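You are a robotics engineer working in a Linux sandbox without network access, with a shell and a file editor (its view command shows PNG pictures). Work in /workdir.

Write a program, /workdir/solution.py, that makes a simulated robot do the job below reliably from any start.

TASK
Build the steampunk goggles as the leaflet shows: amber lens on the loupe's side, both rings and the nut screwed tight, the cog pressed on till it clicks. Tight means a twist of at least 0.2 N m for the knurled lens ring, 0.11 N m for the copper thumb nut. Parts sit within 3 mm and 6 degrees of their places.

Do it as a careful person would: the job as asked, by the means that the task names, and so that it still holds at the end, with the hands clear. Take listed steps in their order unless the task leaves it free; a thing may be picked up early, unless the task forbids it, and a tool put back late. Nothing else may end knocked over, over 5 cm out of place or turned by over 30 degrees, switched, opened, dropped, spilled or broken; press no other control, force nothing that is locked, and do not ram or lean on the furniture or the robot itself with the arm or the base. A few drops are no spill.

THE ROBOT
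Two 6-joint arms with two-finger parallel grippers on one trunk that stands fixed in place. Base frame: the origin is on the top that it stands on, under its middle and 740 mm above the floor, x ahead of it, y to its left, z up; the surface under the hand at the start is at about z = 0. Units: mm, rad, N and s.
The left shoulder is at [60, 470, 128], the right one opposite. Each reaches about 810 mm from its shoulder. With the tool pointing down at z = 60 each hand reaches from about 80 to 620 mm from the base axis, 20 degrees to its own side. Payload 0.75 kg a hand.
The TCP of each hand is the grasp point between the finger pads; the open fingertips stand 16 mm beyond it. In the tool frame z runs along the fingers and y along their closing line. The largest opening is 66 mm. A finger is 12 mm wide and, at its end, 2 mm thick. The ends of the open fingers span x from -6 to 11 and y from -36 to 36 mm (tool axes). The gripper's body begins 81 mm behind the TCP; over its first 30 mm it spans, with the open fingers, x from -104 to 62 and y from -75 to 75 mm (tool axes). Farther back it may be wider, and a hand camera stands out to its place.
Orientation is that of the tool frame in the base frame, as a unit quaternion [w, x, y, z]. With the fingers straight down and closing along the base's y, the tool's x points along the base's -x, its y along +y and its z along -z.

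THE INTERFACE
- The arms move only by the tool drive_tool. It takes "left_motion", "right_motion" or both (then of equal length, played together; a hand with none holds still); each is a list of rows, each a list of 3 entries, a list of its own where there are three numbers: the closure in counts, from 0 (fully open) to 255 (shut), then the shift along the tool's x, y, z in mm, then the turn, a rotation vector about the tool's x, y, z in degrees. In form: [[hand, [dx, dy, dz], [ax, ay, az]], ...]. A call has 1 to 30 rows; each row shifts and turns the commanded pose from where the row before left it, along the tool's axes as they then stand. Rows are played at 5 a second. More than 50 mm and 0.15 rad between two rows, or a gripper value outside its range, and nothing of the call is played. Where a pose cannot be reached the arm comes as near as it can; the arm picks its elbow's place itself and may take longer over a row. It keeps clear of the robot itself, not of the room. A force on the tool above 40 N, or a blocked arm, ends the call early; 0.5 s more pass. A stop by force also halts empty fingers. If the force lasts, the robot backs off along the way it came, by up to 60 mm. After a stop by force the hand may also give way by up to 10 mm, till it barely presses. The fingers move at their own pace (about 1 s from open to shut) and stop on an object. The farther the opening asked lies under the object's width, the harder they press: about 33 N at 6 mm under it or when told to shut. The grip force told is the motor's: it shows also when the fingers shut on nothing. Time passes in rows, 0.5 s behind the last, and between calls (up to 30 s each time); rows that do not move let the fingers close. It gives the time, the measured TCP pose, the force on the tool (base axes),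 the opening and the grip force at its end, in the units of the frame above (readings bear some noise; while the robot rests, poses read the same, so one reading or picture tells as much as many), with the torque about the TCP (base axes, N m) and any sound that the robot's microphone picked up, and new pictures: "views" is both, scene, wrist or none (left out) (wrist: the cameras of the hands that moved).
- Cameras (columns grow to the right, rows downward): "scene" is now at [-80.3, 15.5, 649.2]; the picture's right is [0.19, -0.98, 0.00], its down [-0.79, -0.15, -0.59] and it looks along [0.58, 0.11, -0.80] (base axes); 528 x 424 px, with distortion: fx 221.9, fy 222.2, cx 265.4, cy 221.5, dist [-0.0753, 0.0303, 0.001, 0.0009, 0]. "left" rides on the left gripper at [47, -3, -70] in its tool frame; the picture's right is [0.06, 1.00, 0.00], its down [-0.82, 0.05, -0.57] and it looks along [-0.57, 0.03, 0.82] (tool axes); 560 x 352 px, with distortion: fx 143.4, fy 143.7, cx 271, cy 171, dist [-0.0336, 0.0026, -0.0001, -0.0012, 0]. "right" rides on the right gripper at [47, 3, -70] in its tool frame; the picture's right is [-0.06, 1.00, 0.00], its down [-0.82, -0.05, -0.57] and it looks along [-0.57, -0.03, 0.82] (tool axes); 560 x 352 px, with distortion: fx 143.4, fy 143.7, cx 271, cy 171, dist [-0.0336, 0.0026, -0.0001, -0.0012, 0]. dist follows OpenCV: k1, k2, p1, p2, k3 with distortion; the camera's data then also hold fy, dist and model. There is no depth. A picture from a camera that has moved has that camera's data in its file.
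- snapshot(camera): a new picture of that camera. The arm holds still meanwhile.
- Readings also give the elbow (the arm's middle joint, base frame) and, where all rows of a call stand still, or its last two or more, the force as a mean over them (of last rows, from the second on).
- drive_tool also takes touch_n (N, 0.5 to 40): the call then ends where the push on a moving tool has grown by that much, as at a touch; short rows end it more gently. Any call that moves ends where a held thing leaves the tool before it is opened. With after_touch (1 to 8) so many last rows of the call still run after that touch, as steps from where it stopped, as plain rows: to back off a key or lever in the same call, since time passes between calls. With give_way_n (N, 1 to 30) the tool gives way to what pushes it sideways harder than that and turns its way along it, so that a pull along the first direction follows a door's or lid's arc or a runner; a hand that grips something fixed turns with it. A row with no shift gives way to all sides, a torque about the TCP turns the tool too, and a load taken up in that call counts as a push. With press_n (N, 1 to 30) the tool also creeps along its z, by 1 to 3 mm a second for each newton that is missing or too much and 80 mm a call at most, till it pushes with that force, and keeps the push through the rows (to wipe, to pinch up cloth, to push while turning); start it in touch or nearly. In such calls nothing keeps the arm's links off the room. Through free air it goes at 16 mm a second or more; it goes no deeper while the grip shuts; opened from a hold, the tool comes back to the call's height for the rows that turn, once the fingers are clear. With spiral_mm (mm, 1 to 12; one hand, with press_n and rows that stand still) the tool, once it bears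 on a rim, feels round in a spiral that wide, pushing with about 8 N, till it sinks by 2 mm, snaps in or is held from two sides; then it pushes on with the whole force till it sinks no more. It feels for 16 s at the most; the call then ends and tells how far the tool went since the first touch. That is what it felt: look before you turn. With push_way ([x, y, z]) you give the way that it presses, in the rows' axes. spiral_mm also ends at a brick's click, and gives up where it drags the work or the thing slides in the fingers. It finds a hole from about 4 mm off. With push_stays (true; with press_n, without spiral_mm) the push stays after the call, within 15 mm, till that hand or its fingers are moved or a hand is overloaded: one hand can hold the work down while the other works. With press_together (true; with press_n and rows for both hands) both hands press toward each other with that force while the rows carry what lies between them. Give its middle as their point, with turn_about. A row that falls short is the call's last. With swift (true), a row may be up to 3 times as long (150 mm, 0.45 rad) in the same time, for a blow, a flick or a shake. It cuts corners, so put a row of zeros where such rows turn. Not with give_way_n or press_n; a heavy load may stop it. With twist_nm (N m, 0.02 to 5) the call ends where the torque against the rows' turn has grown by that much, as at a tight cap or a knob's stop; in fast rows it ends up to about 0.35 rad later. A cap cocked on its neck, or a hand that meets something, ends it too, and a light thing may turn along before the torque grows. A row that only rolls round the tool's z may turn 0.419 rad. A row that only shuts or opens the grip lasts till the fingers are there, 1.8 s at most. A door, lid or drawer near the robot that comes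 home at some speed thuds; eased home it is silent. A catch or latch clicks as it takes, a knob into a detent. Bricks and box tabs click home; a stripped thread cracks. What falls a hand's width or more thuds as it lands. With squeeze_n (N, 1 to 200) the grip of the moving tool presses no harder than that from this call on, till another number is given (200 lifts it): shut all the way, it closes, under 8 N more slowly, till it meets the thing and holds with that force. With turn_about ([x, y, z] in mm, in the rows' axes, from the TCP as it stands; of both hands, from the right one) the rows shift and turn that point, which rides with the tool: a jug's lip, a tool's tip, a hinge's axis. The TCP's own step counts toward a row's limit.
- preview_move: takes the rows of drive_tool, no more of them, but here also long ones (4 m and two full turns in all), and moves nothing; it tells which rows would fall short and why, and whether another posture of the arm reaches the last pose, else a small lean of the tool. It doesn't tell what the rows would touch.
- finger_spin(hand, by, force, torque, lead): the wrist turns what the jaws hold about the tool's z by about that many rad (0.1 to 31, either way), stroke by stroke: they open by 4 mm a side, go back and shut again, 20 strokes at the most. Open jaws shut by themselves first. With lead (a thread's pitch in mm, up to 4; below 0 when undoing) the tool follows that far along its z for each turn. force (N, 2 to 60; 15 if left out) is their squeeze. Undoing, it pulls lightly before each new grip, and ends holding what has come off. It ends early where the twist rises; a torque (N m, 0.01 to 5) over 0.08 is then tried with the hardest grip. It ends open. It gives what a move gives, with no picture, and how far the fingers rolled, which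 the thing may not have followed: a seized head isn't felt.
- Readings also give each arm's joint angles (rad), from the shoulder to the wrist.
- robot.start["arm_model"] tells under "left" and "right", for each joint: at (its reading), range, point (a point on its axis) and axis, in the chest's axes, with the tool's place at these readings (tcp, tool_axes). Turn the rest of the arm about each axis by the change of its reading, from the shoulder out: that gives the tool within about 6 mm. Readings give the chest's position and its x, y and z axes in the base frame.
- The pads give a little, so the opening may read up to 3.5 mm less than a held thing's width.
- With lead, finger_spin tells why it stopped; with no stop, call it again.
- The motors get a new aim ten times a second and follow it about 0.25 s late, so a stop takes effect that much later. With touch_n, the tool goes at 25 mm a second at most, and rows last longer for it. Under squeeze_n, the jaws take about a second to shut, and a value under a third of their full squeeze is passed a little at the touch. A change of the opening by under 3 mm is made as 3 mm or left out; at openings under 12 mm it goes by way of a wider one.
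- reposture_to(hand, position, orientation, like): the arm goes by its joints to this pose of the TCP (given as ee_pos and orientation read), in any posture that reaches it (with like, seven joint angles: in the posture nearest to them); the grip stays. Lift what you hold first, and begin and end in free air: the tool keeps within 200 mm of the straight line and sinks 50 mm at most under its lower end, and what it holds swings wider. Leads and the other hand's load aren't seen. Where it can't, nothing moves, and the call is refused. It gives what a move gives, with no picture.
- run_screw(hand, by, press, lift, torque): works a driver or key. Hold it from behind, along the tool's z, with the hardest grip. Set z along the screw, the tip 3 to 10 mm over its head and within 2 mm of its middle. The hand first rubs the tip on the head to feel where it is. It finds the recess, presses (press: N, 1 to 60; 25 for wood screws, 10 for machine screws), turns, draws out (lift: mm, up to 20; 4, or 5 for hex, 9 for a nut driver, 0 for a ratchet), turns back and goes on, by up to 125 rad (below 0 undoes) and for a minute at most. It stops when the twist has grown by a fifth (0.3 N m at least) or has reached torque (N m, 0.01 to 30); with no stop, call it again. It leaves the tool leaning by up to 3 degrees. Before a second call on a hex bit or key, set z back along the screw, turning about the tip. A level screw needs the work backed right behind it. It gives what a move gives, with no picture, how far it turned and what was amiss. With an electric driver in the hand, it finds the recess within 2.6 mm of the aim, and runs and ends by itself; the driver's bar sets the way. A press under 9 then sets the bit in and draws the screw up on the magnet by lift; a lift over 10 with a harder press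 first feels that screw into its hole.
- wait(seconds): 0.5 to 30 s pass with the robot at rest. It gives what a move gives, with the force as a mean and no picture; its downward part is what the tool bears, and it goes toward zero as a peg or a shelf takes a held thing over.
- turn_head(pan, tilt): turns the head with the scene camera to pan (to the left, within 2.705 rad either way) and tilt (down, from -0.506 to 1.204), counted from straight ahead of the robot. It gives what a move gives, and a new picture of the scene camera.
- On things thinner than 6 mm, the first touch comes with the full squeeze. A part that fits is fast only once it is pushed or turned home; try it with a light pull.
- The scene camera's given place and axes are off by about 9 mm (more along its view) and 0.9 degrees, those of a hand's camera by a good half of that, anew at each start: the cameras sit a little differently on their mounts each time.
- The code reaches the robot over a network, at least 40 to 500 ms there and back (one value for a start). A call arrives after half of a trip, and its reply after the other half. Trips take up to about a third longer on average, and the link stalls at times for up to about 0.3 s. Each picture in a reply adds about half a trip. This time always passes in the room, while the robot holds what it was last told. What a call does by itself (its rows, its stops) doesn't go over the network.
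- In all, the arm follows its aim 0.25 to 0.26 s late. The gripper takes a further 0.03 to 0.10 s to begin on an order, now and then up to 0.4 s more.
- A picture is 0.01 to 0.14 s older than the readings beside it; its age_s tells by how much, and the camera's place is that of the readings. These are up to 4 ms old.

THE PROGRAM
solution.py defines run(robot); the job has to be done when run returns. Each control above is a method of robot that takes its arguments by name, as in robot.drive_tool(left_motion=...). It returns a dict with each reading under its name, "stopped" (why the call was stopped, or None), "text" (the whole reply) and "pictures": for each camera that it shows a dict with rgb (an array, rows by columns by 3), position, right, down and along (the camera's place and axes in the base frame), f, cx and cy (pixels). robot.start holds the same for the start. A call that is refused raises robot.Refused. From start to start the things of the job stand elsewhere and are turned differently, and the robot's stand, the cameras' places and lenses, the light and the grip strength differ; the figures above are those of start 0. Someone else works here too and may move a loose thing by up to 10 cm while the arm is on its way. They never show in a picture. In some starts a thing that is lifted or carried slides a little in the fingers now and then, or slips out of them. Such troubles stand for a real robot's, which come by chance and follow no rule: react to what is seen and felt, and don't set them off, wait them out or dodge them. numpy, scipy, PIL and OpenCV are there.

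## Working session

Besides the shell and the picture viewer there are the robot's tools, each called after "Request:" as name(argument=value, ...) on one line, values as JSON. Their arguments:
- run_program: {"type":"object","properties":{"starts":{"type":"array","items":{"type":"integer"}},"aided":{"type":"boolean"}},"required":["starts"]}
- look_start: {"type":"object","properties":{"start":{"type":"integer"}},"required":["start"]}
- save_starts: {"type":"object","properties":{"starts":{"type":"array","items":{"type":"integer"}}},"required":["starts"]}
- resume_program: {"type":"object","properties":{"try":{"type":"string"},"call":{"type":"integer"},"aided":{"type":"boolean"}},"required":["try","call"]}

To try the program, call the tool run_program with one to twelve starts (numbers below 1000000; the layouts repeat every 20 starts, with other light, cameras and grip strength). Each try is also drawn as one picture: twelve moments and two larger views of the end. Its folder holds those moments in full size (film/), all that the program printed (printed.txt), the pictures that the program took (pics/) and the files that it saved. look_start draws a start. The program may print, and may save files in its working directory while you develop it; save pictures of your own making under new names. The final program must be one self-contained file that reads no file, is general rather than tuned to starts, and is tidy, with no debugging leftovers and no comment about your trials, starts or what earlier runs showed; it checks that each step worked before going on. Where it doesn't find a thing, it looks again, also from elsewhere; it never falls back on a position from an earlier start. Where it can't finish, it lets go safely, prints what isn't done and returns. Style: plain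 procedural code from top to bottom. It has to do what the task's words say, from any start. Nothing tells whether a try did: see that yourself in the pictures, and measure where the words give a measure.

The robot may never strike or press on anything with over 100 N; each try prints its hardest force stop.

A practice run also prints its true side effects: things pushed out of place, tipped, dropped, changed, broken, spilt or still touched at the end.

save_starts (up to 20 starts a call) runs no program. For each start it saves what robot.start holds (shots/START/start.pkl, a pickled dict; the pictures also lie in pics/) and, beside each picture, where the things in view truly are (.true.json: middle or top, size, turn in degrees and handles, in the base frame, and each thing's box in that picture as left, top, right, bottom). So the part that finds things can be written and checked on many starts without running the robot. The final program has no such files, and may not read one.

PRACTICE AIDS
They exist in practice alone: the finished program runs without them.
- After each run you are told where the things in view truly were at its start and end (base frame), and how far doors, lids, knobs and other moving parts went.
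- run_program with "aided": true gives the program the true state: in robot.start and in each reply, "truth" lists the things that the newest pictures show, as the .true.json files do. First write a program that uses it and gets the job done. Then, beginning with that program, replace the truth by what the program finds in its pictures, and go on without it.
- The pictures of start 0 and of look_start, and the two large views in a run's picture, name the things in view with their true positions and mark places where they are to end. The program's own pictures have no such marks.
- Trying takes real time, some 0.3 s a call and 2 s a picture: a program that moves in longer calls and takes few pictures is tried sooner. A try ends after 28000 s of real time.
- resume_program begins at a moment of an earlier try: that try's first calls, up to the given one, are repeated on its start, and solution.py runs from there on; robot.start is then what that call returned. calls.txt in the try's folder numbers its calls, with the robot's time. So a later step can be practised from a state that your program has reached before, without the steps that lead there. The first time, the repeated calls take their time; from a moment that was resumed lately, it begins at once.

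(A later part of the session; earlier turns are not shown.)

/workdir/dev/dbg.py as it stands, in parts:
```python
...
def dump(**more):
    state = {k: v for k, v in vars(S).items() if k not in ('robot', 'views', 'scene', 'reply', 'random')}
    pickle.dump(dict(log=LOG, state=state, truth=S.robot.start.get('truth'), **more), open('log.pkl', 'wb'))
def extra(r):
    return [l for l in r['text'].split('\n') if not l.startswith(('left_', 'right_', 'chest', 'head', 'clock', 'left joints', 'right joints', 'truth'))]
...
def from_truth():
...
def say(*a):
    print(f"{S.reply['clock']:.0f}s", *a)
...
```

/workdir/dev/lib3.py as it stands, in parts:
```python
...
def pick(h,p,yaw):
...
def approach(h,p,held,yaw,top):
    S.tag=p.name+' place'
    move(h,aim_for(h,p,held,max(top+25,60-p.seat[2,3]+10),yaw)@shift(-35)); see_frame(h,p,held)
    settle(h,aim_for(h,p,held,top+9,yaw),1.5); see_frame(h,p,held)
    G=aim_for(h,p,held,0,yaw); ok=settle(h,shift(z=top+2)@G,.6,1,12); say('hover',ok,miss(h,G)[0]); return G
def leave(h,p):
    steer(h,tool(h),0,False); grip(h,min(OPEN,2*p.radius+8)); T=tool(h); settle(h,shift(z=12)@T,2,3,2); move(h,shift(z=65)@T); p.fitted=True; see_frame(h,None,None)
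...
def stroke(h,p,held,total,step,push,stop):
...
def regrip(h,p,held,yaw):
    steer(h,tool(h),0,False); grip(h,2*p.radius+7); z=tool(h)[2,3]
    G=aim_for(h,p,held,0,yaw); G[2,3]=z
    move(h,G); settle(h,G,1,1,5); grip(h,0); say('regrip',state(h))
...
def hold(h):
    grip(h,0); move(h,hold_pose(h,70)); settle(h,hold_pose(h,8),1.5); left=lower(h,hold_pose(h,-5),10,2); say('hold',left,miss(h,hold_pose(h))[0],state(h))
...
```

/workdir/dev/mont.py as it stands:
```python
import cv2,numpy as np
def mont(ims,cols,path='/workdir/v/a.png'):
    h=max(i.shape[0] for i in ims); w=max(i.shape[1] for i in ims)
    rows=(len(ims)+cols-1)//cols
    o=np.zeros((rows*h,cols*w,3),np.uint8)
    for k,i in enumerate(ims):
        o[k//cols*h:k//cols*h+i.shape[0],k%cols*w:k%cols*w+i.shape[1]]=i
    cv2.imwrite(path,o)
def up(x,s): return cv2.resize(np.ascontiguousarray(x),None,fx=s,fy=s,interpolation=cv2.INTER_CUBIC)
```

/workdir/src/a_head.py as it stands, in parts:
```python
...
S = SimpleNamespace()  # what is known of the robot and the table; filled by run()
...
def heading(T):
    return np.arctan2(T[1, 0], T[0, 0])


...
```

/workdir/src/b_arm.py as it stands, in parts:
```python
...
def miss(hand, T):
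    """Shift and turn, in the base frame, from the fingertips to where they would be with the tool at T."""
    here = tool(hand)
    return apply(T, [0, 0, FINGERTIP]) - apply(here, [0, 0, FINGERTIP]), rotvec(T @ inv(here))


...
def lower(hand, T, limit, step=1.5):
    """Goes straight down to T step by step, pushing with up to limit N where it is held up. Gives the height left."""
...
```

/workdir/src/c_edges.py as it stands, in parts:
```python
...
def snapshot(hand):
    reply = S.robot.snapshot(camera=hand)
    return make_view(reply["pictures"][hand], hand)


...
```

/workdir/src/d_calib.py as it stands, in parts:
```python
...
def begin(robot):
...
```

```bash
cd /workdir; cat src/e_shapes.py dev/dbg.py dev/lib3.py; echo ------; sed -n '/^def run/,$p' dev/e5.py; cat dev/build.sh dev/load.py dev/show.py
```

```text
# ---------------------------------------------------------------- the kit
# A part's frame has its origin in the middle of its underside. The loupe's is at its eye, with x toward the glass.
# The goggle frame's y runs along the straps, and the post stands at +x, -y.

CUP_Y, POST, PEG = 40.0, np.array([22.0, -82.0]), np.array([15.0, 0.0])
LEDGE_TOP, NECK_TOP, BRACKET_TOP, POST_TOP, BOSS_TOP, PEG_TOP = 26.5, 31.3, 14.0, 55.0, 31.0, 38.5
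LOUPE_LENGTH = norm(POST - [0, -CUP_Y])
LOUPE_YAW = np.arctan2(-CUP_Y - POST[1], -POST[0])


def turned_part(radius, low, high, bore=0.0, x=0.0):
    """Edges and tube of a cylinder, with or without a bore."""
    edges = [circle(radius, low, x), circle(radius, high, x)] + [circle(bore, z, x) for z in (low, high) if bore]
    return edges, [(x, 0, radius, bore, low, high)]


def joined(*pieces, strong=10.0):
    return make_shape(sum((edges for edges, _ in pieces), []), sum((tubes for _, tubes in pieces), []), strong)


def moved(shape, T):
    """Edges and tubes of a shape that stands upright at T."""
    edges = np.column_stack([apply(T, shape.edges[:, :3]), shape.edges[:, 3:6] @ T[:3, :3].T, shape.edges[:, 6:]])
    return [edges], [(*apply(T, [x, y, 0])[:2], outer, inner, low + T[2, 3], high + T[2, 3])
                     for x, y, outer, inner, low, high in shape.tubes]


def bare_frame():
    edges, tubes = [circle(5.5, BOSS_TOP, *PEG), circle(2.5, POST_TOP, *POST)], []
    for side in (1, -1):
        edges += [circle(r, z, 0, side * CUP_Y) for r, z in ((22, NECK_TOP), (19, LEDGE_TOP), (27, 25))]
        edges += [rectangle(13.3, 9.3, 6, 2.0, (-0.7, -0.5, 0)) + np.r_[0, side * 111.8, np.zeros(7)]]
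        edges += [straight((x, side * 68, 2.5), (x, side * 101, 2.5), 3) for x in (10, -10)]
        tubes += [(0, side * CUP_Y, 24.5, 22, LEDGE_TOP, NECK_TOP), (0, side * CUP_Y, 27, 19, 0, 25)]
    bracket = shift(*POST, BRACKET_TOP) @ turn(z=LOUPE_YAW)
    edges += [straight(*apply(bracket, [[-4, y, 0], [20, y, 0]])) for y in (7, -7)]
    return edges, tubes + [(*POST, 2.1, 0, BRACKET_TOP, 47), (*POST, 2.5, 0, 47, POST_TOP), (*PEG, 5.5, 0, 26.1, BOSS_TOP)]


def kind(shape, radius, height, tips):
    """radius: where the fingers take it; tips: how high the fingertips then are over its underside."""
    return SimpleNamespace(shape=shape, radius=radius, height=height, tips=tips)


STEM = [straight((7, -2, 4), (32, -2, 4)), straight((32, 2, 4), (7, 2, 4))], []
KINDS = {
    "lens": kind(joined(turned_part(21, 0, 8.5)), 21, 8.5, 3.0),
    "ring": kind(joined(turned_part(29, 0, 14), ([circle(17.5, 14)], [])), 29, 14, 4.0),
    "spacer": kind(joined(turned_part(7, 0, 26, 3)), 7, 26, 12.0),
    "loupe": kind(joined(turned_part(6.5, 0, 8, 2.75), turned_part(15, 0, 8, 12.5, LOUPE_LENGTH), STEM), 6.5, 8, 2.0),
    "nut": kind(joined(turned_part(11, 4, 14, 2.75)), 11, 14, 5.5),
    "cog": kind(joined(([circle(9.7, 2.5), circle(6.8, 2.5), circle(6.8, 9)], [(0, 0, 6.8, 0, 2.5, 9)])), 6.8, 14, 4.0),
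}
# In the leaflet's order: name, kind, and the part's place on the frame.
STEPS = (
    ("amber lens", "lens", shift(0, -CUP_Y, LEDGE_TOP)),
    ("green lens", "lens", shift(0, CUP_Y, LEDGE_TOP)),
    ("first ring", "ring", shift(0, -CUP_Y, 25)),
    ("second ring", "ring", shift(0, CUP_Y, 25)),
    ("spacer", "spacer", shift(*POST, BRACKET_TOP)),
    ("loupe", "loupe", shift(*POST, BRACKET_TOP + 26) @ turn(z=LOUPE_YAW)),
    ("nut", "nut", shift(*POST, BRACKET_TOP + 34)),
    ("cog", "cog", shift(*PEG, BOSS_TOP)),
)


def new_parts():
    return {name: SimpleNamespace(name=name, kind=key, seat=seat, pose=None, fitted=False, **vars(KINDS[key]))
            for name, key, seat in STEPS}


def frame_shape():
    """The frame with the parts that are on it by now."""
    return joined(bare_frame(), *(moved(part.shape, part.seat) for part in S.parts.values() if part.fitted), strong=15.0)


def spread(across, up, tilt, yaw):
    return np.diag(np.array([across, across, up, tilt, tilt, yaw]) ** 2)


def refit(shape, T, views, covariance, guesses=150):
    """Best pose of a shape near T, and how much of its outline the pictures bear out."""
    cameras = [inv(view.pose) @ T for view in views]
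    found = locate(views, shape, lambda x: [camera @ twist(x) for camera in cameras], covariance, guesses)
    return T @ twist(found.x), found.quality


# ---- development helpers
import pickle, time
np.set_printoptions(precision=2, suppress=True, linewidth=170)
DEG = np.array([1, 1, 1, 57.3, 57.3, 57.3])
LOG = []
_make_view = make_view
def make_view(picture, hand=None):
    v = _make_view(picture, hand)
    v.picture = picture; v.index = len(LOG)
    LOG.append(dict(picture=picture, hand=hand, reply={k: x for k, x in S.reply.items() if k != 'pictures'}, tag=getattr(S, 'tag', ''),
                    calibration=S.arm[hand].calibration.copy() if hand else None))
    return v
def dump(**more):
    state = {k: v for k, v in vars(S).items() if k not in ('robot', 'views', 'scene', 'reply', 'random')}
    pickle.dump(dict(log=LOG, state=state, truth=S.robot.start.get('truth'), **more), open('log.pkl', 'wb'))
def extra(r):
    return [l for l in r['text'].split('\n') if not l.startswith(('left_', 'right_', 'chest', 'head', 'clock', 'left joints', 'right joints', 'truth'))]
TRUTH_NAME = {'amber lens':'amber goggle lens','green lens':'green goggle lens','first ring':'knurled lens ring','second ring':'knurled lens ring',
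  'spacer':'black loupe spacer','loupe':'swing loupe','nut':'copper thumb nut','cog':'silver brow cog'}
def from_truth():
    tr = S.robot.start['truth']
    b = [t for t in tr if 'board' in t['name']][0]
    W = S.board @ inv(shift(*b['centre'][:2]) @ turn(z=np.radians(b['yaw'] + 90)))
    S.W = W; S.parts = new_parts()
    for n, p in S.parts.items():
        t = [t for t in tr if t['name'] == TRUTH_NAME[n]][-1 if n == 'second ring' else 0]
        p.pose = W @ shift(*t['centre'][:2], t['foot_top_z'][0]) @ turn(z=np.radians(t['yaw']))
        if n == 'loupe': p.pose = p.pose @ turn(z=np.pi) @ shift(-28)
    t = [t for t in tr if t['name'] == 'goggle frame'][0]
    S.frame = W @ shift(*t['centre'][:2], t['foot_top_z'][0]) @ turn(z=np.radians(t['yaw'] + 90))
def say(*a):
    print(f"{S.reply['clock']:.0f}s", *a)
def state(h):
    r = S.reply
    return f"F{np.array(r[h+'_ft_force'])} M{np.array(r[h+'_ft_torque'])} w{r[h+'_gripper_width']} g{r[h+'_grip_force']} {extra(r)}"
def save_state():
    pickle.dump({k: v for k, v in vars(S).items() if k not in ('robot', 'views', 'scene', 'reply')}, open(f'state_{getattr(S, "tag", "")}.pkl', 'wb'))
def over(P, height, yaw):
    return hand_down(np.add(P,[0,0,height+FINGERTIP]),yaw)@shift(-2.5)
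def pick(h,p,yaw):
    S.tag=p.name+' look'
    P=p.pose[:3,3]
    grip(h,OPEN)
    move(h,over(P,90,yaw))
    move(h,over(P,p.height+22,yaw)@shift(-40)); v1=snapshot(h); sight(v1)
    settle(h,over(P,p.height+14,yaw),2); v2=snapshot(h); sight(v2); update_view(v1)
    T,q=refit(p.shape,p.pose,[v1,v2],spread(3,1.5,.01,.05)); say(p.name,'seen',untwist(inv(p.pose)@T)*DEG,round(q,2)); p.pose=T
    P=T[:3,3]
    grip(h,min(OPEN,2*p.radius+16))
    settle(h,over(P,p.height+6,yaw),1.2)
    G=over(P,p.tips,yaw); settle(h,G,1.2,.8,6); say('at grip',*miss(h,G))
    rel=inv(tool(h))@p.pose
    grip(h,0); say('gripped',state(h))
    move(h,over(P,70,yaw)); S.tag=p.name+' held'; v=snapshot(h)
    rel[1,3]=0
    T,q=refit(p.shape,v.tool@rel,[v],spread(1,1,.03,.03)); held=inv(v.tool)@T
    say('held',rel[:3,3],held[:3,3],untwist(inv(rel)@held)*DEG,round(q,2),opening(h))
    return held
def see_frame(h,p,held):
    v=snapshot(h)
    if p:
        px=project(v,apply(inv(mount(h))@held,p.shape.edges[:,:3]))
        cover(v,cv2.convexHull(px.astype(np.float32))[:,0],3)
    T,q=refit(frame_shape(),S.frame,[v],spread(1.5,1,.004,.015)); say('frame',untwist(inv(S.frame)@T)*DEG,round(q,2)); S.frame=T
def aim_for(h,p,held,above,yaw):
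    seat=S.frame@p.seat
    G=hand_down([0,0,0],yaw); part=G@held
    tilt=np.cross(part[:3,2],UP); G=turn(*tilt)@G
    return shift(*(seat[:3,3]+[0,0,above]-(G@held)[:3,3]))@G
def approach(h,p,held,yaw,top):
    S.tag=p.name+' place'
    move(h,aim_for(h,p,held,max(top+25,60-p.seat[2,3]+10),yaw)@shift(-35)); see_frame(h,p,held)
    settle(h,aim_for(h,p,held,top+9,yaw),1.5); see_frame(h,p,held)
    G=aim_for(h,p,held,0,yaw); ok=settle(h,shift(z=top+2)@G,.6,1,12); say('hover',ok,miss(h,G)[0]); return G
def leave(h,p):
    steer(h,tool(h),0,False); grip(h,min(OPEN,2*p.radius+8)); T=tool(h); settle(h,shift(z=12)@T,2,3,2); move(h,shift(z=65)@T); p.fitted=True; see_frame(h,None,None)
def about(P,a,T): return shift(*P)@turn(z=a)@shift(*-np.array(P))@T
def stroke(h,p,held,total,step,push,stop):
    G=tool(h); P=(G@held)[:3,3]; out=[]; a=0
    for f in (push/2,push): steer(h,G,f,False)
    while a<total:
        a+=step; T=about(P,-a,shift(z=tool(h)[2,3]-G[2,3])@G); steer(h,T,push,False)
        lag=(S.arm[h].aim-joints(h))[5]*1000; Mz=S.reply[h+'_ft_torque'][2]
        out.append(f"{a:.2f}:{Mz:.2f}/{lag:.0f}/{tool(h)[2,3]-16-S.frame[2,3]:.1f}")
        if extra(S.reply): out.append(str(extra(S.reply)))
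        if abs(lag)>stop: break
    say('stroke',' '.join(out),miss(h,T)[0],S.reply[h+'_ft_force'])
    v=snapshot(h); best=max((refit(frame_shape(),about(P,-b,S.frame),[v],spread(2,1,.004,.06)) for b in np.arange(0,a+.1,.15)),key=lambda r:r[1])
    say(' frame turned',untwist(inv(S.frame)@best[0])*DEG,round(best[1],2)); S.frame=best[0]
    return abs(lag)>stop
def regrip(h,p,held,yaw):
    steer(h,tool(h),0,False); grip(h,2*p.radius+7); z=tool(h)[2,3]
    G=aim_for(h,p,held,0,yaw); G[2,3]=z
    move(h,G); settle(h,G,1,1,5); grip(h,0); say('regrip',state(h))
def hold_pose(h,up=0):
    return S.frame@shift(0,SIDE[h]*110,3+up)@turn(x=-SIDE[h]*.65)@hand_down([0,0,FINGERTIP])@shift(-2.5)
def hold(h):
    grip(h,0); move(h,hold_pose(h,70)); settle(h,hold_pose(h,8),1.5); left=lower(h,hold_pose(h,-5),10,2); say('hold',left,miss(h,hold_pose(h))[0],state(h))
def unhold(h):
    steer(h,tool(h),0,False); move(h,hold_pose(h,70)); park(h)
------
def run(robot):
    begin(robot); from_truth()
    h='left'; S.parts['amber lens'].seat=S.parts['green lens'].seat; S.parts['first ring'].seat=S.parts['second ring'].seat
    p=S.parts['amber lens']; held=pick(h,p,-.8); G=approach(h,p,held,0,5); say('left',lower(h,G,3),miss(h,G)[0]); leave(h,p)
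    p=S.parts['first ring']; held=pick(h,p,-.8); G=approach(h,p,held,0.3,10); say('left',lower(h,G,3),miss(h,G)[0]); snapshot(h)
    hold('right'); snapshot('right')
    for a in (-2.4,-2,-1.6,-1.2,-.8,-.4,.4,.8,1.2):
        r=robot.preview_move(left_motion=[[255,[0,0,0],[0,0,-np.degrees(a-.3)]]]); print(a,extra(r))
    for k in range(12):
        if stroke(h,p,held,1.1,.12,2,50): break
        if abs(heading(S.frame))>.5: break
        regrip(h,p,held,heading(S.frame)+.3)
    snapshot('right')
    leave(h,p)
    dump()
#!/bin/bash
# usage: build.sh [experiment file]
cd /workdir
if [ -n "$1" ]; then cat src/[a-y]_*.py dev/dbg.py $1 > solution.py; else cat src/[a-z]_*.py > solution.py; fi
python3 -m py_compile solution.py
import sys,glob,pickle,time,json
sys.path.insert(0,'/workdir/dev')
for _f in sorted(glob.glob('/workdir/src/[a-y]_*.py')): exec(compile(open(_f).read(),_f,'exec'))
from mont import *
np.set_printoptions(precision=2,suppress=True,linewidth=170)
S.random=np.random.default_rng(0)
DEG=np.array([1,1,1,57.3,57.3,57.3])
def overlay(view,items,s=3,box=None,gamma=1):
    im=up((255*(view.rgb[:,:,::-1]/255)**gamma).astype(np.uint8),s)
    for k,(shape,T) in enumerate(items):
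        px,_,seen=in_picture(view,T,outline(shape,inv(T)[:3,3]))
        for u in px[seen]: cv2.circle(im,tuple(int(round(x*16)) for x in ((u+.5)*s-.5)),12,[(255,255,0),(0,255,0),(255,0,255)][k%3],-1,cv2.LINE_AA,4)
    if box is not None:
        x0,y0,x1,y1=[int(v*s) for v in box]; o=np.zeros((y1-y0,x1-x0,3),np.uint8)
        a=im[max(y0,0):max(y1,0),max(x0,0):max(x1,0)]; o[max(-y0,0):max(-y0,0)+a.shape[0],max(-x0,0):max(-x0,0)+a.shape[1]]=a; im=o
    return im
def load_run(path, calibrated='final'):
    d=pickle.load(open(path+'/log.pkl','rb'))
    for k,v in d['state'].items(): setattr(S,k,v)
    views=[]
    for e in d['log']:
        S.reply=e['reply']; v=make_view(e['picture'],e['hand']); v.tag=e['tag']; v.entry=e; views.append(v)
    return d,views
def ray(view,px):
    K=np.array([[view.fx,0,view.cx],[0,view.fy,view.cy],[0,0,1]])
    u=cv2.undistortPointsIter(np.array(px,float).reshape(-1,1,2),K,np.array(view.distortion,float),None,None,(3,50,1e-9)).reshape(-1,2)
    return np.c_[u,np.ones(len(u))]@view.pose[:3,:3].T
def crop(view,T,P,r,items,size=480,gamma=1):
    c=apply(inv(view.pose)@T,P); px=project(view,c); rad=r*view.fx/max(c[2],1)
    s=size/2/rad
    M=np.array([[s,0,size/2-s*px[0]],[0,s,size/2-s*px[1]]])
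    im=cv2.warpAffine((255*(view.rgb[:,:,::-1]/255)**gamma).astype(np.uint8),M,(size,size),flags=cv2.INTER_CUBIC)
    for k,(shape,Ts) in enumerate(items):
        Tc=inv(view.pose)@Ts
        p,_,seen=in_picture(view,Tc,outline(shape,inv(Tc)[:3,3]))
        for u in p[seen]: cv2.circle(im,tuple(int(round(x*16)) for x in (M@np.r_[u,1])),16,[(255,255,0),(0,255,0),(255,0,255)][k%3],-1,cv2.LINE_AA,4)
    return im
import sys,pickle; sys.path.insert(0,'/workdir/dev')
from mont import *
d=pickle.load(open(sys.argv[1]+'/log.pkl','rb')); sel=sys.argv[2]; s=float(sys.argv[3]) if len(sys.argv)>3 else 1.5; cols=int(sys.argv[4]) if len(sys.argv)>4 else 4
ims=[]
for i,e in enumerate(d['log']):
    if (sel[0].isdigit() and i in eval('['+sel+']')) or (not sel[0].isdigit() and any(t in e['tag'] for t in sel.split(','))):
        im=e['picture']['rgb'][:,:,::-1]; im=up(im[40:260,130:420] if e['hand'] else im[100:320,120:410],s)
        cv2.putText(im,f"{i} {e['tag']} {e['reply']['clock']:.0f}s",(4,16),0,.5,(255,255,255),2);cv2.putText(im,f"{i} {e['tag']} {e['reply']['clock']:.0f}s",(4,16),0,.5,(0,0,0),1); ims.append(im)
mont(ims[-24:],cols)
```

View /workdir/start0/pics/000_scene.png

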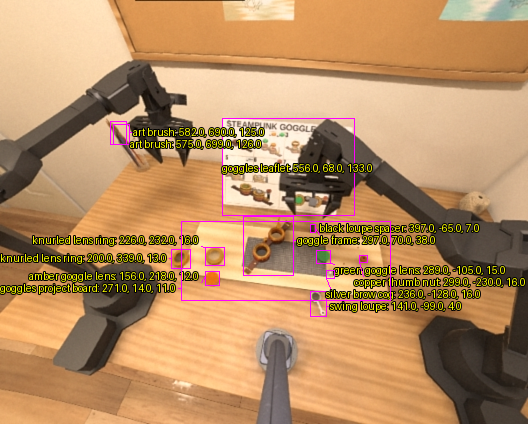

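```bash
cd /workdir; ls runs/014* runs/014*/film runs/014*/pics | head -80; cat runs/014*/printed.txt | tail -30; cat shots/2/pics/*scene*.true.json | head -c 5000
```

```text
runs/014_start2:
calls.txt
film
film.png
pics
printed.txt
solution.py

runs/014_start2/film:
00_0s.png
01_8s.png
02_19s.png
03_31s.png
04_44s.png
05_54s.png
06_68s.png
07_79s.png
08_91s.png
09_102s.png
10_114s.png
11_124s.png

runs/014_start2/pics:
000_left.json
000_left.png
000_right.json
000_right.png
000_scene.json
000_scene.png
006_scene.json
006_scene.png
008_left.json
008_left.png
011_left.json
011_left.png
013_left.json
013_left.png
016_left.json
016_left.png
018_left.json
018_left.png
021_left.json
021_left.png
023_left.json
023_left.png
026_left.json
026_left.png
028_left.json
028_left.png
032_right.json
032_right.png
034_right.json
034_right.png
037_right.json
037_right.png
039_right.json
039_right.png
042_right.json
042_right.png
045_right.json
045_right.png
047_right.json
047_right.png
050_right.json
050_right.png
052_right.json
052_right.png
058_left.json
058_left.png
062_left.json
062_left.png
071_left.json
071_left.png
073_left.json
073_left.png
077_left.json
077_left.png
090_left.json
090_left.png
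095_left.json
76s amber lens seen [-0.22  0.05 -0.36 -0.25  0.09  0.  ] 0.72
81s at grip [-0.6   0.14 -0.48] [ 0.   -0.   -0.01]
84s gripped F[-0.4 -0.4  2.7] M[ 0.07 -0.02 -0.02] w40.3 g28.0 []
85s held [ 3.03  0.   19.48] [ 1.39  0.11 18.35] [ 0.26  1.61  1.14 -0.03 -0.18 -0.  ] 0.67 40.3
88s frame [-0.31  0.09 -0.3  -0.09  0.04 -0.04] 0.56
91s frame [ 0.28 -0.03  0.01  0.08  0.07  0.03] 0.43
94s hover True [ 0.06  0.04 -6.19]
99s left 3.3836985919507114 [ 0.09  0.65 -3.38]
104s frame [-0.36  0.07 -0.19 -0.02  0.03 -0.16] 0.47
112s first ring seen [ 0.23  0.18 -0.44 -0.22 -0.19  0.  ] 0.46
118s at grip [-0.56 -0.55 -0.25] [-0.   -0.   -0.01]
119s gripped F[ 0.4 -0.8  4.5] M[ 0.16 -0.11  0.01] w56.4 g27.9 []
120s held [ 2.49  0.   20.25] [ 0.7  0.2 21.2] [ 0.99 -1.5  -0.96  0.02 -0.54 -0.  ] 0.53 56.4
Traceback (most recent call last):
  File "solution.py", line 842, in run
    p=S.parts['first ring']; held=pick(h,p,-.8); G=approach(h,p,held,0.3,10); say('left',lower(h,G,3),miss(h,G)[0]); snapshot(h)
                                                   ~~~~~~~~^^^^^^^^^^^^^^^^^
  File "solution.py", line 809, in approach
    move(h,aim_for(h,p,held,max(top+25,60-p.seat[2,3]+10),yaw)@shift(-35)); see_frame(h,p,held)
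    ~~~~^^^^^^^^^^^^^^^^^^^^^^^^^^^^^^^^^^^^^^^^^^^^^^^^^^^^^^^^^^^^^^^^^^
  File "solution.py", line 224, in move
    raise Trouble(f"the {hand} hand was held up: {early}")
<run_path>.Trouble: the left hand was held up: stopped in row 10 (left hand): the held thing left the tool; the commanded pose is now the measured one
{"time_s": 0.0, "things": [{"name": "goggle frame", "centre": [220.0, 25.0, 38.0], "size": [236.0, 54.0, 55.0], "yaw": -90.0, "tilt": 0, "foot_top_z": [10.0, 65.0], "box": [214, 171, 316, 200]}, {"name": "green goggle lens", "centre": [371.0, -33.0, 5.0], "size": [42.0, 42.0, 9.0], "yaw": -80.0, "tilt": 0, "foot_top_z": [0.0, 9.0], "box": [282, 133, 299, 148]}, {"name": "amber goggle lens", "centre": [154.0, 209.0, 14.0], "size": [42.0, 42.0, 9.0], "yaw": -122.0, "tilt": 0, "foot_top_z": [9.0, 18.0], "box": [175, 200, 194, 219]}, {"name": "black loupe spacer", "centre": [283.0, -33.0, 22.0], "size": [14.0, 14.0, 26.0], "yaw": -137.0, "tilt": 0, "foot_top_z": [9.0, 35.0], "box": [286, 160, 294, 170]}, {"name": "swing loupe", "centre": [181.0, -205.0, 13.0], "size": [69.0, 30.0, 8.0], "yaw": -88.0, "tilt": 0, "foot_top_z": [9.0, 17.0], "box": [346, 203, 376, 215]}, {"name": "knurled lens ring", "centre": [308.0, 256.0, 16.0], "size": [58.0, 58.0, 14.0], "yaw": 18.0, "tilt": 0, "foot_top_z": [9.0, 24.0], "box": [165, 142, 189, 164]}, {"name": "knurled lens ring", "centre": [170.0, 290.0, 16.0], "size": [58.0, 58.0, 14.0], "yaw": -90.0, "tilt": 0, "foot_top_z": [9.0, 24.0], "box": [140, 189, 166, 214]}, {"name": "copper thumb nut", "centre": [338.0, -208.0, 7.0], "size": [22.0, 22.0, 14.0], "yaw": 179.0, "tilt": 0, "foot_top_z": [0.0, 14.0], "box": [353, 149, 363, 159]}, {"name": "silver brow cog", "centre": [128.0, -192.0, 16.0], "size": [22.0, 21.0, 14.0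], "yaw": 21.0, "tilt": 0, "foot_top_z": [9.0, 23.0], "box": [351, 225, 362, 236]}, {"name": "goggles leaflet", "centre": [524.0, 38.0, 133.0], "size": [420.0, 193.0, 265.0], "yaw": -88.0, "tilt": 0, "foot_top_z": [0.0, 265.0], "box": [170, -1, 368, 125]}, {"name": "goggles project board", "centre": [220.0, 25.0, 11.0], "size": [620.0, 200.0, 21.0], "yaw": -90.0, "tilt": 0, "foot_top_z": [0.0, 21.0], "box": [132, 150, 397, 237]}]}
```

```bash
cd /workdir; cat >> dev/dbg.py <<'EOF'
def run(robot):
    try:
        experiment(robot)
    except Exception:
        import traceback; print(traceback.format_exc()[-1500:])
    finally:
        dump()
EOF
cat > dev/x5.py <<'EOF'
def experiment(robot):
    begin(robot); from_truth()
    h='left'; S.parts['amber lens'].seat=S.parts['green lens'].seat; S.parts['first ring'].seat=S.parts['second ring'].seat
    p=S.parts['amber lens']; held=pick(h,p,-.8); G=approach(h,p,held,0,5); say('left',lower(h,G,3),miss(h,G)[0]); leave(h,p)
    p=S.parts['first ring']; held=pick(h,p,-.8); G=approach(h,p,held,0.3,10); say('left',lower(h,G,3),miss(h,G)[0]); snapshot(h)
    hold('right'); snapshot('right')
    for a in (-2.4,-2,-1.6,-1.2,-.8,-.4,.4,.8,1.2):
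        r=robot.preview_move(left_motion=[[255,[0,0,0],[0,0,-np.degrees(a-.3)]]]); print(a,extra(r))
    for k in range(12):
        if stroke(h,p,held,1.1,.12,2,50): break
        if abs(heading(S.frame))>.5: break
        regrip(h,p,held,heading(S.frame)+.3)
    snapshot('right')
    leave(h,p)
EOF
cat dev/lib3.py dev/x5.py > dev/e5.py; dev/build.sh dev/e5.py
```

```text
(no output)
```

Request:
run_program(starts=[22], aided=true)

```text
start 22: the program ran to its end; ended at 476 s after 366 calls; force stops 1, the hardest at 40 N; side effects: none; picture: runs/015_start22/film.png
truly, at the start (base frame, mm): goggle frame middle [220.0, 25.0, 38.0], turned -90.0 degrees; green goggle lens middle [371.0, -33.0, 5.0], turned -80.0 degrees; amber goggle lens middle [154.0, 209.0, 14.0], turned -122.0 degrees; black loupe spacer middle [283.0, -33.0, 22.0], turned -137.0 degrees; swing loupe middle [181.0, -205.0, 13.0], turned -88.0 degrees; knurled lens ring middle [308.0, 256.0, 16.0], turned 18.0 degrees; knurled lens ring middle [170.0, 290.0, 16.0], turned -90.0 degrees; copper thumb nut middle [338.0, -208.0, 7.0], turned 179.0 degrees; silver brow cog middle [128.0, -192.0, 16.0], turned 21.0 degrees; goggles leaflet middle [524.0, 38.0, 133.0], turned -88.0 degrees; goggles project board middle [220.0, 25.0, 11.0], turned -90.0 degrees
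truly, at the end (base frame, mm): goggle frame middle [244.0, 31.0, 38.0], turned -105.0 degrees; green goggle lens middle [371.0, -33.0, 5.0], turned -80.0 degrees; amber goggle lens middle [254.0, 69.0, 41.0], turned -90.0 degrees; black loupe spacer middle [284.0, -33.0, 22.0], turned -137.0 degrees; swing loupe middle [183.0, -205.0, 13.0], turned -88.0 degrees; knurled lens ring middle [254.0, 69.0, 41.0], turned -112.0 degrees; knurled lens ring middle [171.0, 290.0, 16.0], turned -90.0 degrees; copper thumb nut middle [338.0, -208.0, 7.0], turned 179.0 degrees; silver brow cog middle [129.0, -192.0, 16.0], turned 21.0 degrees; goggles project board middle [221.0, 25.0, 11.0], turned -90.0 degrees; goggles leaflet middle [524.0, 38.0, 133.0], turned -88.0 degrees
nded pose is now the measured one']
403s stroke 0.12:0.06/1/34.0 ['stops so far: 1, the hardest at 40 N'] 0.24:0.06/-4/35.0 ['stops so far: 1, the hardest at 40 N'] 0.36:0.09/1/39.6 ['stops so far: 1, the hardest at 40 N'] 0.48:0.12/-1/40.9 ['stops so far: 1, the hardest at 40 N'] 0.60:0.07/-4/45.2 ['stops so far: 1, the hardest at 40 N'] 0.72:0.06/-2/45.9 ['stops so far: 1, the hardest at 40 N'] 0.84:0.08/-1/49.5 ['stops so far: 1, the hardest at 40 N'] 0.96:0.08/-3/50.9 ['stops so far: 1, the hardest at 40 N'] 1.08:0.07/-3/55.9 ['stops so far: 1, the hardest at 40 N'] 1.20:0.12/-1/56.5 ['stops so far: 1, the hardest at 40 N'] [ 0.31 -0.62 -0.59] [-0.7, 3.1, -1.6]
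403s  frame turned [-12.02  -1.06  -0.21   0.14   0.28 -11.12] 0.1
418s regrip F[-1.1  1.8 -3.5] M[-0.08 -0.07  0.1 ] w0.0 g24.6 ['stops so far: 1, the hardest at 40 N']
433s stroke 0.12:0.07/0/58.0 ['stops so far: 1, the hardest at 40 N'] 0.24:0.13/-2/60.2 ['stops so far: 1, the hardest at 40 N'] 0.36:0.08/1/59.0 ['stops so far: 1, the hardest at 40 N'] 0.48:0.12/-2/59.1 ['stops so far: 1, the hardest at 40 N'] 0.60:0.12/-7/58.6 ['stops so far: 1, the hardest at 40 N'] 0.72:0.09/-3/58.7 ['stops so far: 1, the hardest at 40 N'] 0.84:0.09/-7/57.6 ['stops so far: 1, the hardest at 40 N'] 0.96:0.13/-5/57.7 ['stops so far: 1, the hardest at 40 N'] 1.08:0.08/-3/57.6 ['stops so far: 1, the hardest at 40 N'] 1.20:0.07/0/56.7 ['stops so far: 1, the hardest at 40 N'] [0.   0.44 0.9 ] [-0.5, 2.8, 2.6]
433s  frame turned [ -6.27   1.32  -0.32   0.14   0.27 -11.79] 0.09
442s regrip F[-3.5  9.5 -1.5] M[-0.12  0.02  0.06] w0.0 g26.0 ['stops so far: 1, the hardest at 40 N']
457s stroke 0.12:0.07/2/57.0 ['stops so far: 1, the hardest at 40 N'] 0.24:0.11/-2/56.5 ['stops so far: 1, the hardest at 40 N'] 0.36:0.12/3/55.6 ['stops so far: 1, the hardest at 40 N'] 0.48:0.06/0/54.5 ['stops so far: 1, the hardest at 40 N'] 0.60:0.04/-1/54.0 ['stops so far: 1, the hardest at 40 N'] 0.72:0.09/-1/54.0 ['stops so far: 1, the hardest at 40 N'] 0.84:0.07/-4/53.7 ['stops so far: 1, the hardest at 40 N'] 0.96:0.13/-8/53.0 ['stops so far: 1, the hardest at 40 N'] 1.08:0.13/-2/50.8 ['stops so far: 1, the hardest at 40 N'] 1.20:0.06/-4/50.1 ['stops so far: 1, the hardest at 40 N'] [0.05 0.14 0.7 ] [-0.9, 0.2, 2.1]
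457s  frame turned [-1.39  0.57 -0.42 -0.02 -0.01  0.96] 0.09
468s regrip F[-1.3  1.7  0.9] M[ 0.1  -0.05  0.06] w0.0 g26.1 ['stops so far: 1, the hardest at 40 N']
476s frame [-0.36 -1.   -0.67  0.02  0.02  0.88] 0.13
```

```bash
cd /workdir; cut -c1-420 runs/015*/printed.txt | head -50
```

```text
72s amber lens seen [ 0.07 -0.09  0.34 -0.21  0.12  0.  ] 0.81
80s at grip [ 0.57 -0.65  0.72] [-0.01 -0.   -0.  ]
82s gripped F[0.3 1.3 1.3] M[-0.11  0.04 -0.07] w40.3 g33.0 []
83s held [ 1.62  0.   18.29] [ 1.58  0.26 18.16] [-0.24  0.1   0.13  0.63  0.18 -0.  ] 0.76 40.3
86s frame [ 0.17  0.12 -0.07  0.   -0.09  0.02] 0.6
88s frame [-0.22 -0.02  0.1  -0.18  0.09 -0.17] 0.5
92s hover True [-0.2  -0.34 -7.08]
99s left 2.265363548543462 [-0.21 -0.3  -2.27]
104s frame [ 0.14 -0.38 -0.26  0.06  0.02  0.06] 0.53
112s first ring seen [ 0.83 -0.65 -1.1  -0.02  0.12  0.  ] 0.42
116s at grip [-0.17  0.18  0.33] [ 0.  0. -0.]
118s gripped F[1.2 0.3 3.1] M[ 0.    0.29 -0.07] w56.3 g32.8 []
119s held [ 2.75  0.   19.67] [ 2.71  0.26 18.84] [ 0.25  0.08  0.83 -1.41 -0.34 -0.  ] 0.54 56.3
123s frame [-0.29  0.34  0.3   0.08  0.15 -0.  ] 0.59
124s frame [0.05 0.04 0.01 0.   0.04 0.05] 0.54
128s hover True [  0.09   0.56 -12.59]
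139s left 1.0692722829504646 [-0.44 -0.26 -1.07]
158s hold 7.566343513292434 [-0.48 -1.18 -2.57] F[-2.5  2.  10.9] M[ 0.21  0.13 -0.26] w0.0 g26.0 []
-2.4 ['every row is in reach']
-2 ['every row is in reach']
-1.6 ['every row is in reach']
-1.2 ['every row is in reach']
-0.8 ['every row is in reach']
-0.4 ['every row is in reach']
0.4 ['every row is in reach']
0.8 ['every row is in reach']
1.2 ['every row is in reach']
175s stroke 0.12:0.19/-5/28.6 0.24:0.21/-9/28.6 0.36:0.13/-12/28.8 0.48:0.20/-14/28.7 0.60:0.15/-6/28.4 0.72:0.18/-4/28.3 0.84:0.19/-6/28.3 0.96:0.15/-11/28.4 1.08:0.17/-7/28.2 1.20:0.19/-10/28.1 [-0.26  1.33  0.1 ] [0.2, 1.6, 4.0]
175s  frame turned [ 0.46 -0.74  0.27 -0.06  0.02 -0.37] 0.32
182s regrip F[ 1.8 -5.4  0. ] M[ 0.1   0.12 -0.08] w56.3 g32.9 []
197s stroke 0.12:0.21/-14/28.5 0.24:0.17/-13/28.5 0.36:0.18/-8/28.6 0.48:0.15/-9/28.6 0.60:0.11/-6/28.4 0.72:0.14/-2/28.4 0.84:0.12/-3/28.4 0.96:0.16/-5/28.4 1.08:0.17/-7/28.4 1.20:0.13/-4/28.3 [0.06 1.45 0.1 ] [-2.3, 4.4, 1.9]
197s  frame turned [-0.09  0.4  -0.02 -0.12  0.02  0.14] 0.33
205s regrip F[ 1.9 -5.6  0.5] M[ 0.24 -0.11 -0.03] w56.3 g33.4 []
220s stroke 0.12:0.16/-8/29.3 0.24:0.17/-7/29.3 0.36:0.22/-12/29.2 0.48:0.15/-2/29.0 0.60:0.18/-4/28.9 0.72:0.15/-9/29.0 0.84:0.12/-7/29.1 0.96:0.19/-14/29.0 1.08:0.19/-1/28.9 1.20:0.17/-8/28.8 [-0.15  1.09  0.1 ] [-1.7, 2.7, 4.6]
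220s  frame turned [-0.07  0.3  -0.16 -0.22 -0.01  0.02] 0.34
229s regrip F[-2.2  5.6  0.2] M[-0.17  0.05 -0.06] w56.3 g32.9 []
244s stroke 0.12:0.14/-7/29.3 0.24:0.14/-14/29.4 0.36:0.14/-9/29.3 0.48:0.17/-10/29.2 0.60:0.17/-10/29.0 0.72:0.20/-17/29.0 0.84:0.17/-9/29.1 0.96:0.13/-10/29.1 1.08:0.18/-8/28.9 1.20:0.17/-8/28.9 [-0.15  1.37  0.  ] [1.7, 0.9, 4.0]
244s  frame turned [-0.33 -0.37  0.16 -0.1  -0.    0.12] 0.34
253s regrip F[ 0.5 -1.8  4.8] M[0.2  0.11 0.16] w56.3 g32.9 []
268s stroke 0.12:0.18/-9/29.2 0.24:0.18/-8/29.0 0.36:0.22/-7/28.9 0.48:0.19/-14/29.1 0.60:0.17/-12/28.9 0.72:0.18/-5/28.9 0.84:0.21/-10/28.9 0.96:0.24/-13/28.6 1.08:0.17/-12/28.5 1.20:0.20/-12/28.6 [ 0.26  1.51 -0.1 ] [-1.1, 1.6, 4.4]
268s  frame turned [-0.1   0.03 -0.16 -0.11 -0.01  0.11] 0.32
278s regrip F[-1.   0.1  0.2] M[-0.02 -0.12  0.11] w56.0 g32.6 []
293s stroke 0.12:0.14/-5/29.7 0.24:0.20/-9/29.8 0.36:0.15/-12/29.8 0.48:0.13/-7/29.5 0.60:0.18/-12/29.5 0.72:0.11/-4/29.4 0.84:0.12/-4/29.5 0.96:0.18/-7/29.5 1.08:0.13/-5/29.4 1.20:0.17/-7/29.3 [0.02 1.12 0.1 ] [-0.6, -2.1, 4.4]
293s  frame turned [ 0.08  0.1  -0.32  0.02  0.02  0.01] 0.35
302s regrip F[ 0.5 -2.9  4.5] M[0.18 0.11 0.05] w55.7 g32.8 []
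317s stroke 0.12:0.13/-4/29.5 0.24:0.17/-18/29.6 0.36:0.17/-10/29.5 0.48:0.18/-9/29.5 0.60:0.12/-5/29.4 0.72:0.16/-9/29.2 0.84:0.15/-8/29.1 0.96:0.14/-11/29.1 1.08:0.13/-7/29.1 1.20:0.23/-12/29.0 [0.15 0.86 0.1 ] [1.1, 0.4, 6.3]
317s  frame turned [ 0.23  0.33  0.14 -0.27 -0.03 -0.07] 0.36
331s regrip F[ 3.8 -8.2  0.6] M[0.27 0.15 0.03] w55.7 g32.8 []
346s stroke 0.12:0.18/-5/29.2 0.24:0.20/-6/29.2 0.36:0.17/-14/29.1 0.48:0.17/-4/29.2 0.60:0.18/-15/29.1 0.72:0.30/-17/28.9 0.84:0.38/-17/28.8 0.96:0.49/-20/28.9 1.08:0.67/-23/28.8 1.20:0.78/-20/28.9 [-4.42 -0.55 -0.1 ] [-0.3, 4.8, 0.7]
346s  frame turned [ 3.1   0.07 -0.05 -0.09  0.01 -2.6 ] 0.33
```

View /workdir/runs/015_start22/film.png

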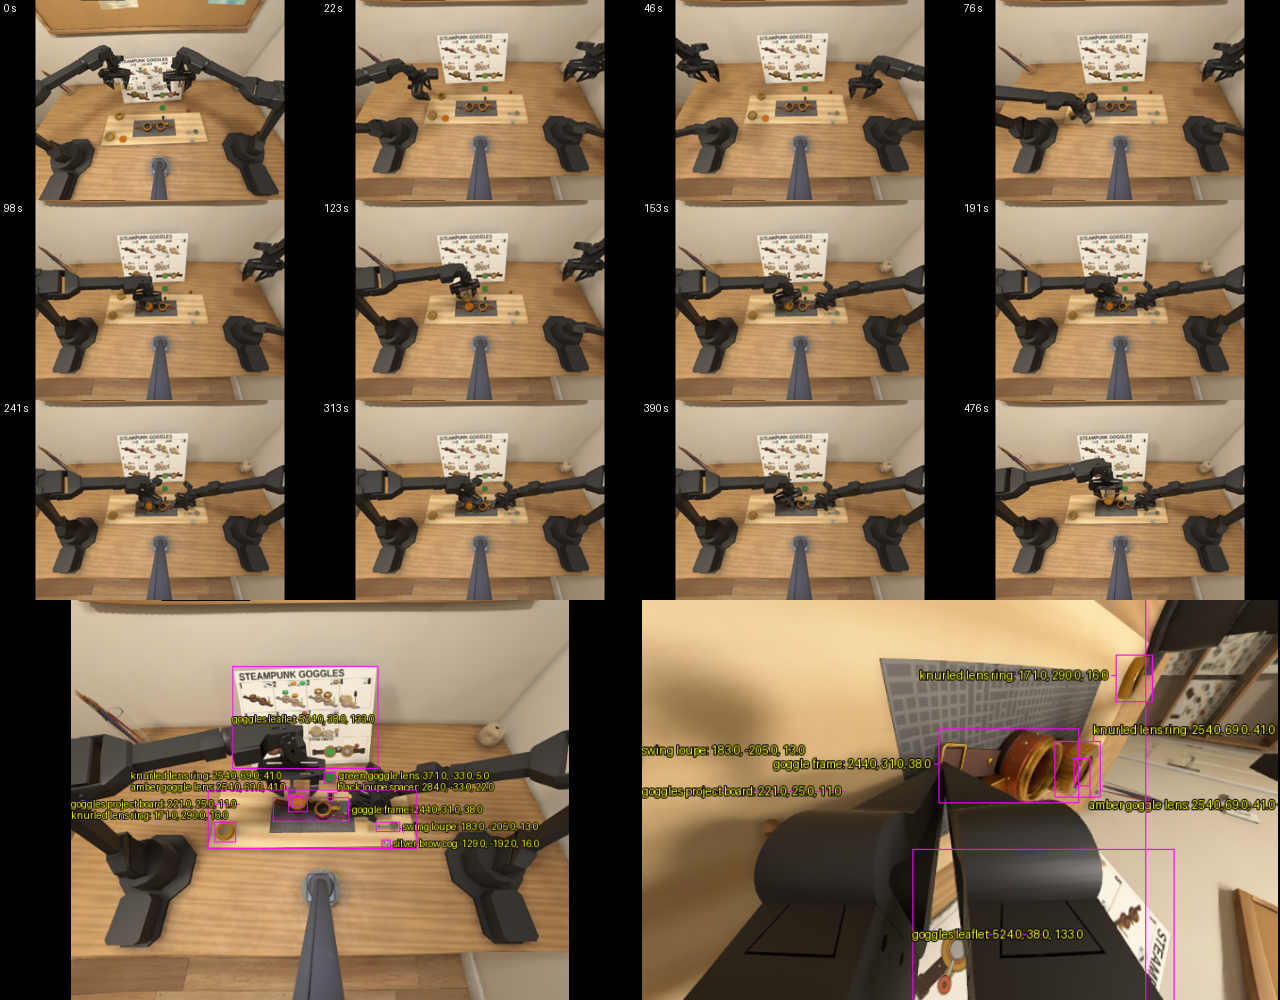

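```bash
cd /workdir; sed -n '51,56p' runs/015*/printed.txt | cut -c1-700; python3 dev/show.py runs/015_start22 'first ring place' 1.6 4
```

```text
356s regrip F[-2.   6.9 -0.1] M[-0.3   0.04  0.14] w56.3 g33.0 []
373s stroke 0.12:0.63/-26/29.1 0.24:0.56/-21/28.6 0.36:0.98/-32/28.5 0.48:0.70/-27/28.6 0.60:0.46/-12/28.2 0.72:0.63/-25/28.0 0.84:0.26/-16/28.0 0.96:0.44/-15/27.8 1.08:0.22/-7/27.6 1.20:0.54/-19/27.7 [ -9.05 -12.88  -0.12] [-2.1, 15.8, 11.0]
373s  frame turned [ 1.31 -0.74  1.17 -0.01  0.    7.41] 0.12
388s regrip F[ 0.9 -1.   1.4] M[ 0.12 -0.03  0.05] w0.0 g25.9 ['stops so far: 1, the hardest at 40 N', 'stopped in row 2 (right hand): the force on the tool passed its limit at 40 N (the readings are from after the stop); the commanded pose is now the measured one']
403s stroke 0.12:0.06/1/34.0 ['stops so far: 1, the hardest at 40 N'] 0.24:0.06/-4/35.0 ['stops so far: 1, the hardest at 40 N'] 0.36:0.09/1/39.6 ['stops so far: 1, the hardest at 40 N'] 0.48:0.12/-1/40.9 ['stops so far: 1, the hardest at 40 N'] 0.60:0.07/-4/45.2 ['stops so far: 1, the hardest at 40 N'] 0.72:0.06/-2/45.9 ['stops so far: 1, the hardest at 40 N'] 0.84:0.08/-1/49.5 ['stops so far: 1, the hardest at 40 N'] 0.96:0.08/-3/50.9 ['stops so far: 1, the hardest at 40 N'] 1.08:0.07/-3/55.9 ['stops so far: 1, the hardest at 40 N'] 1.20:0.12/-1/56.5 ['stops so far: 1, the hardest at 40 N'] [ 0.31 -0.62 -0.59] [-0.7, 3.1, -1.6]
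403s  frame turned [-12.02  -1.06  -0.21   0.14   0.28 -11.12] 0.1
```

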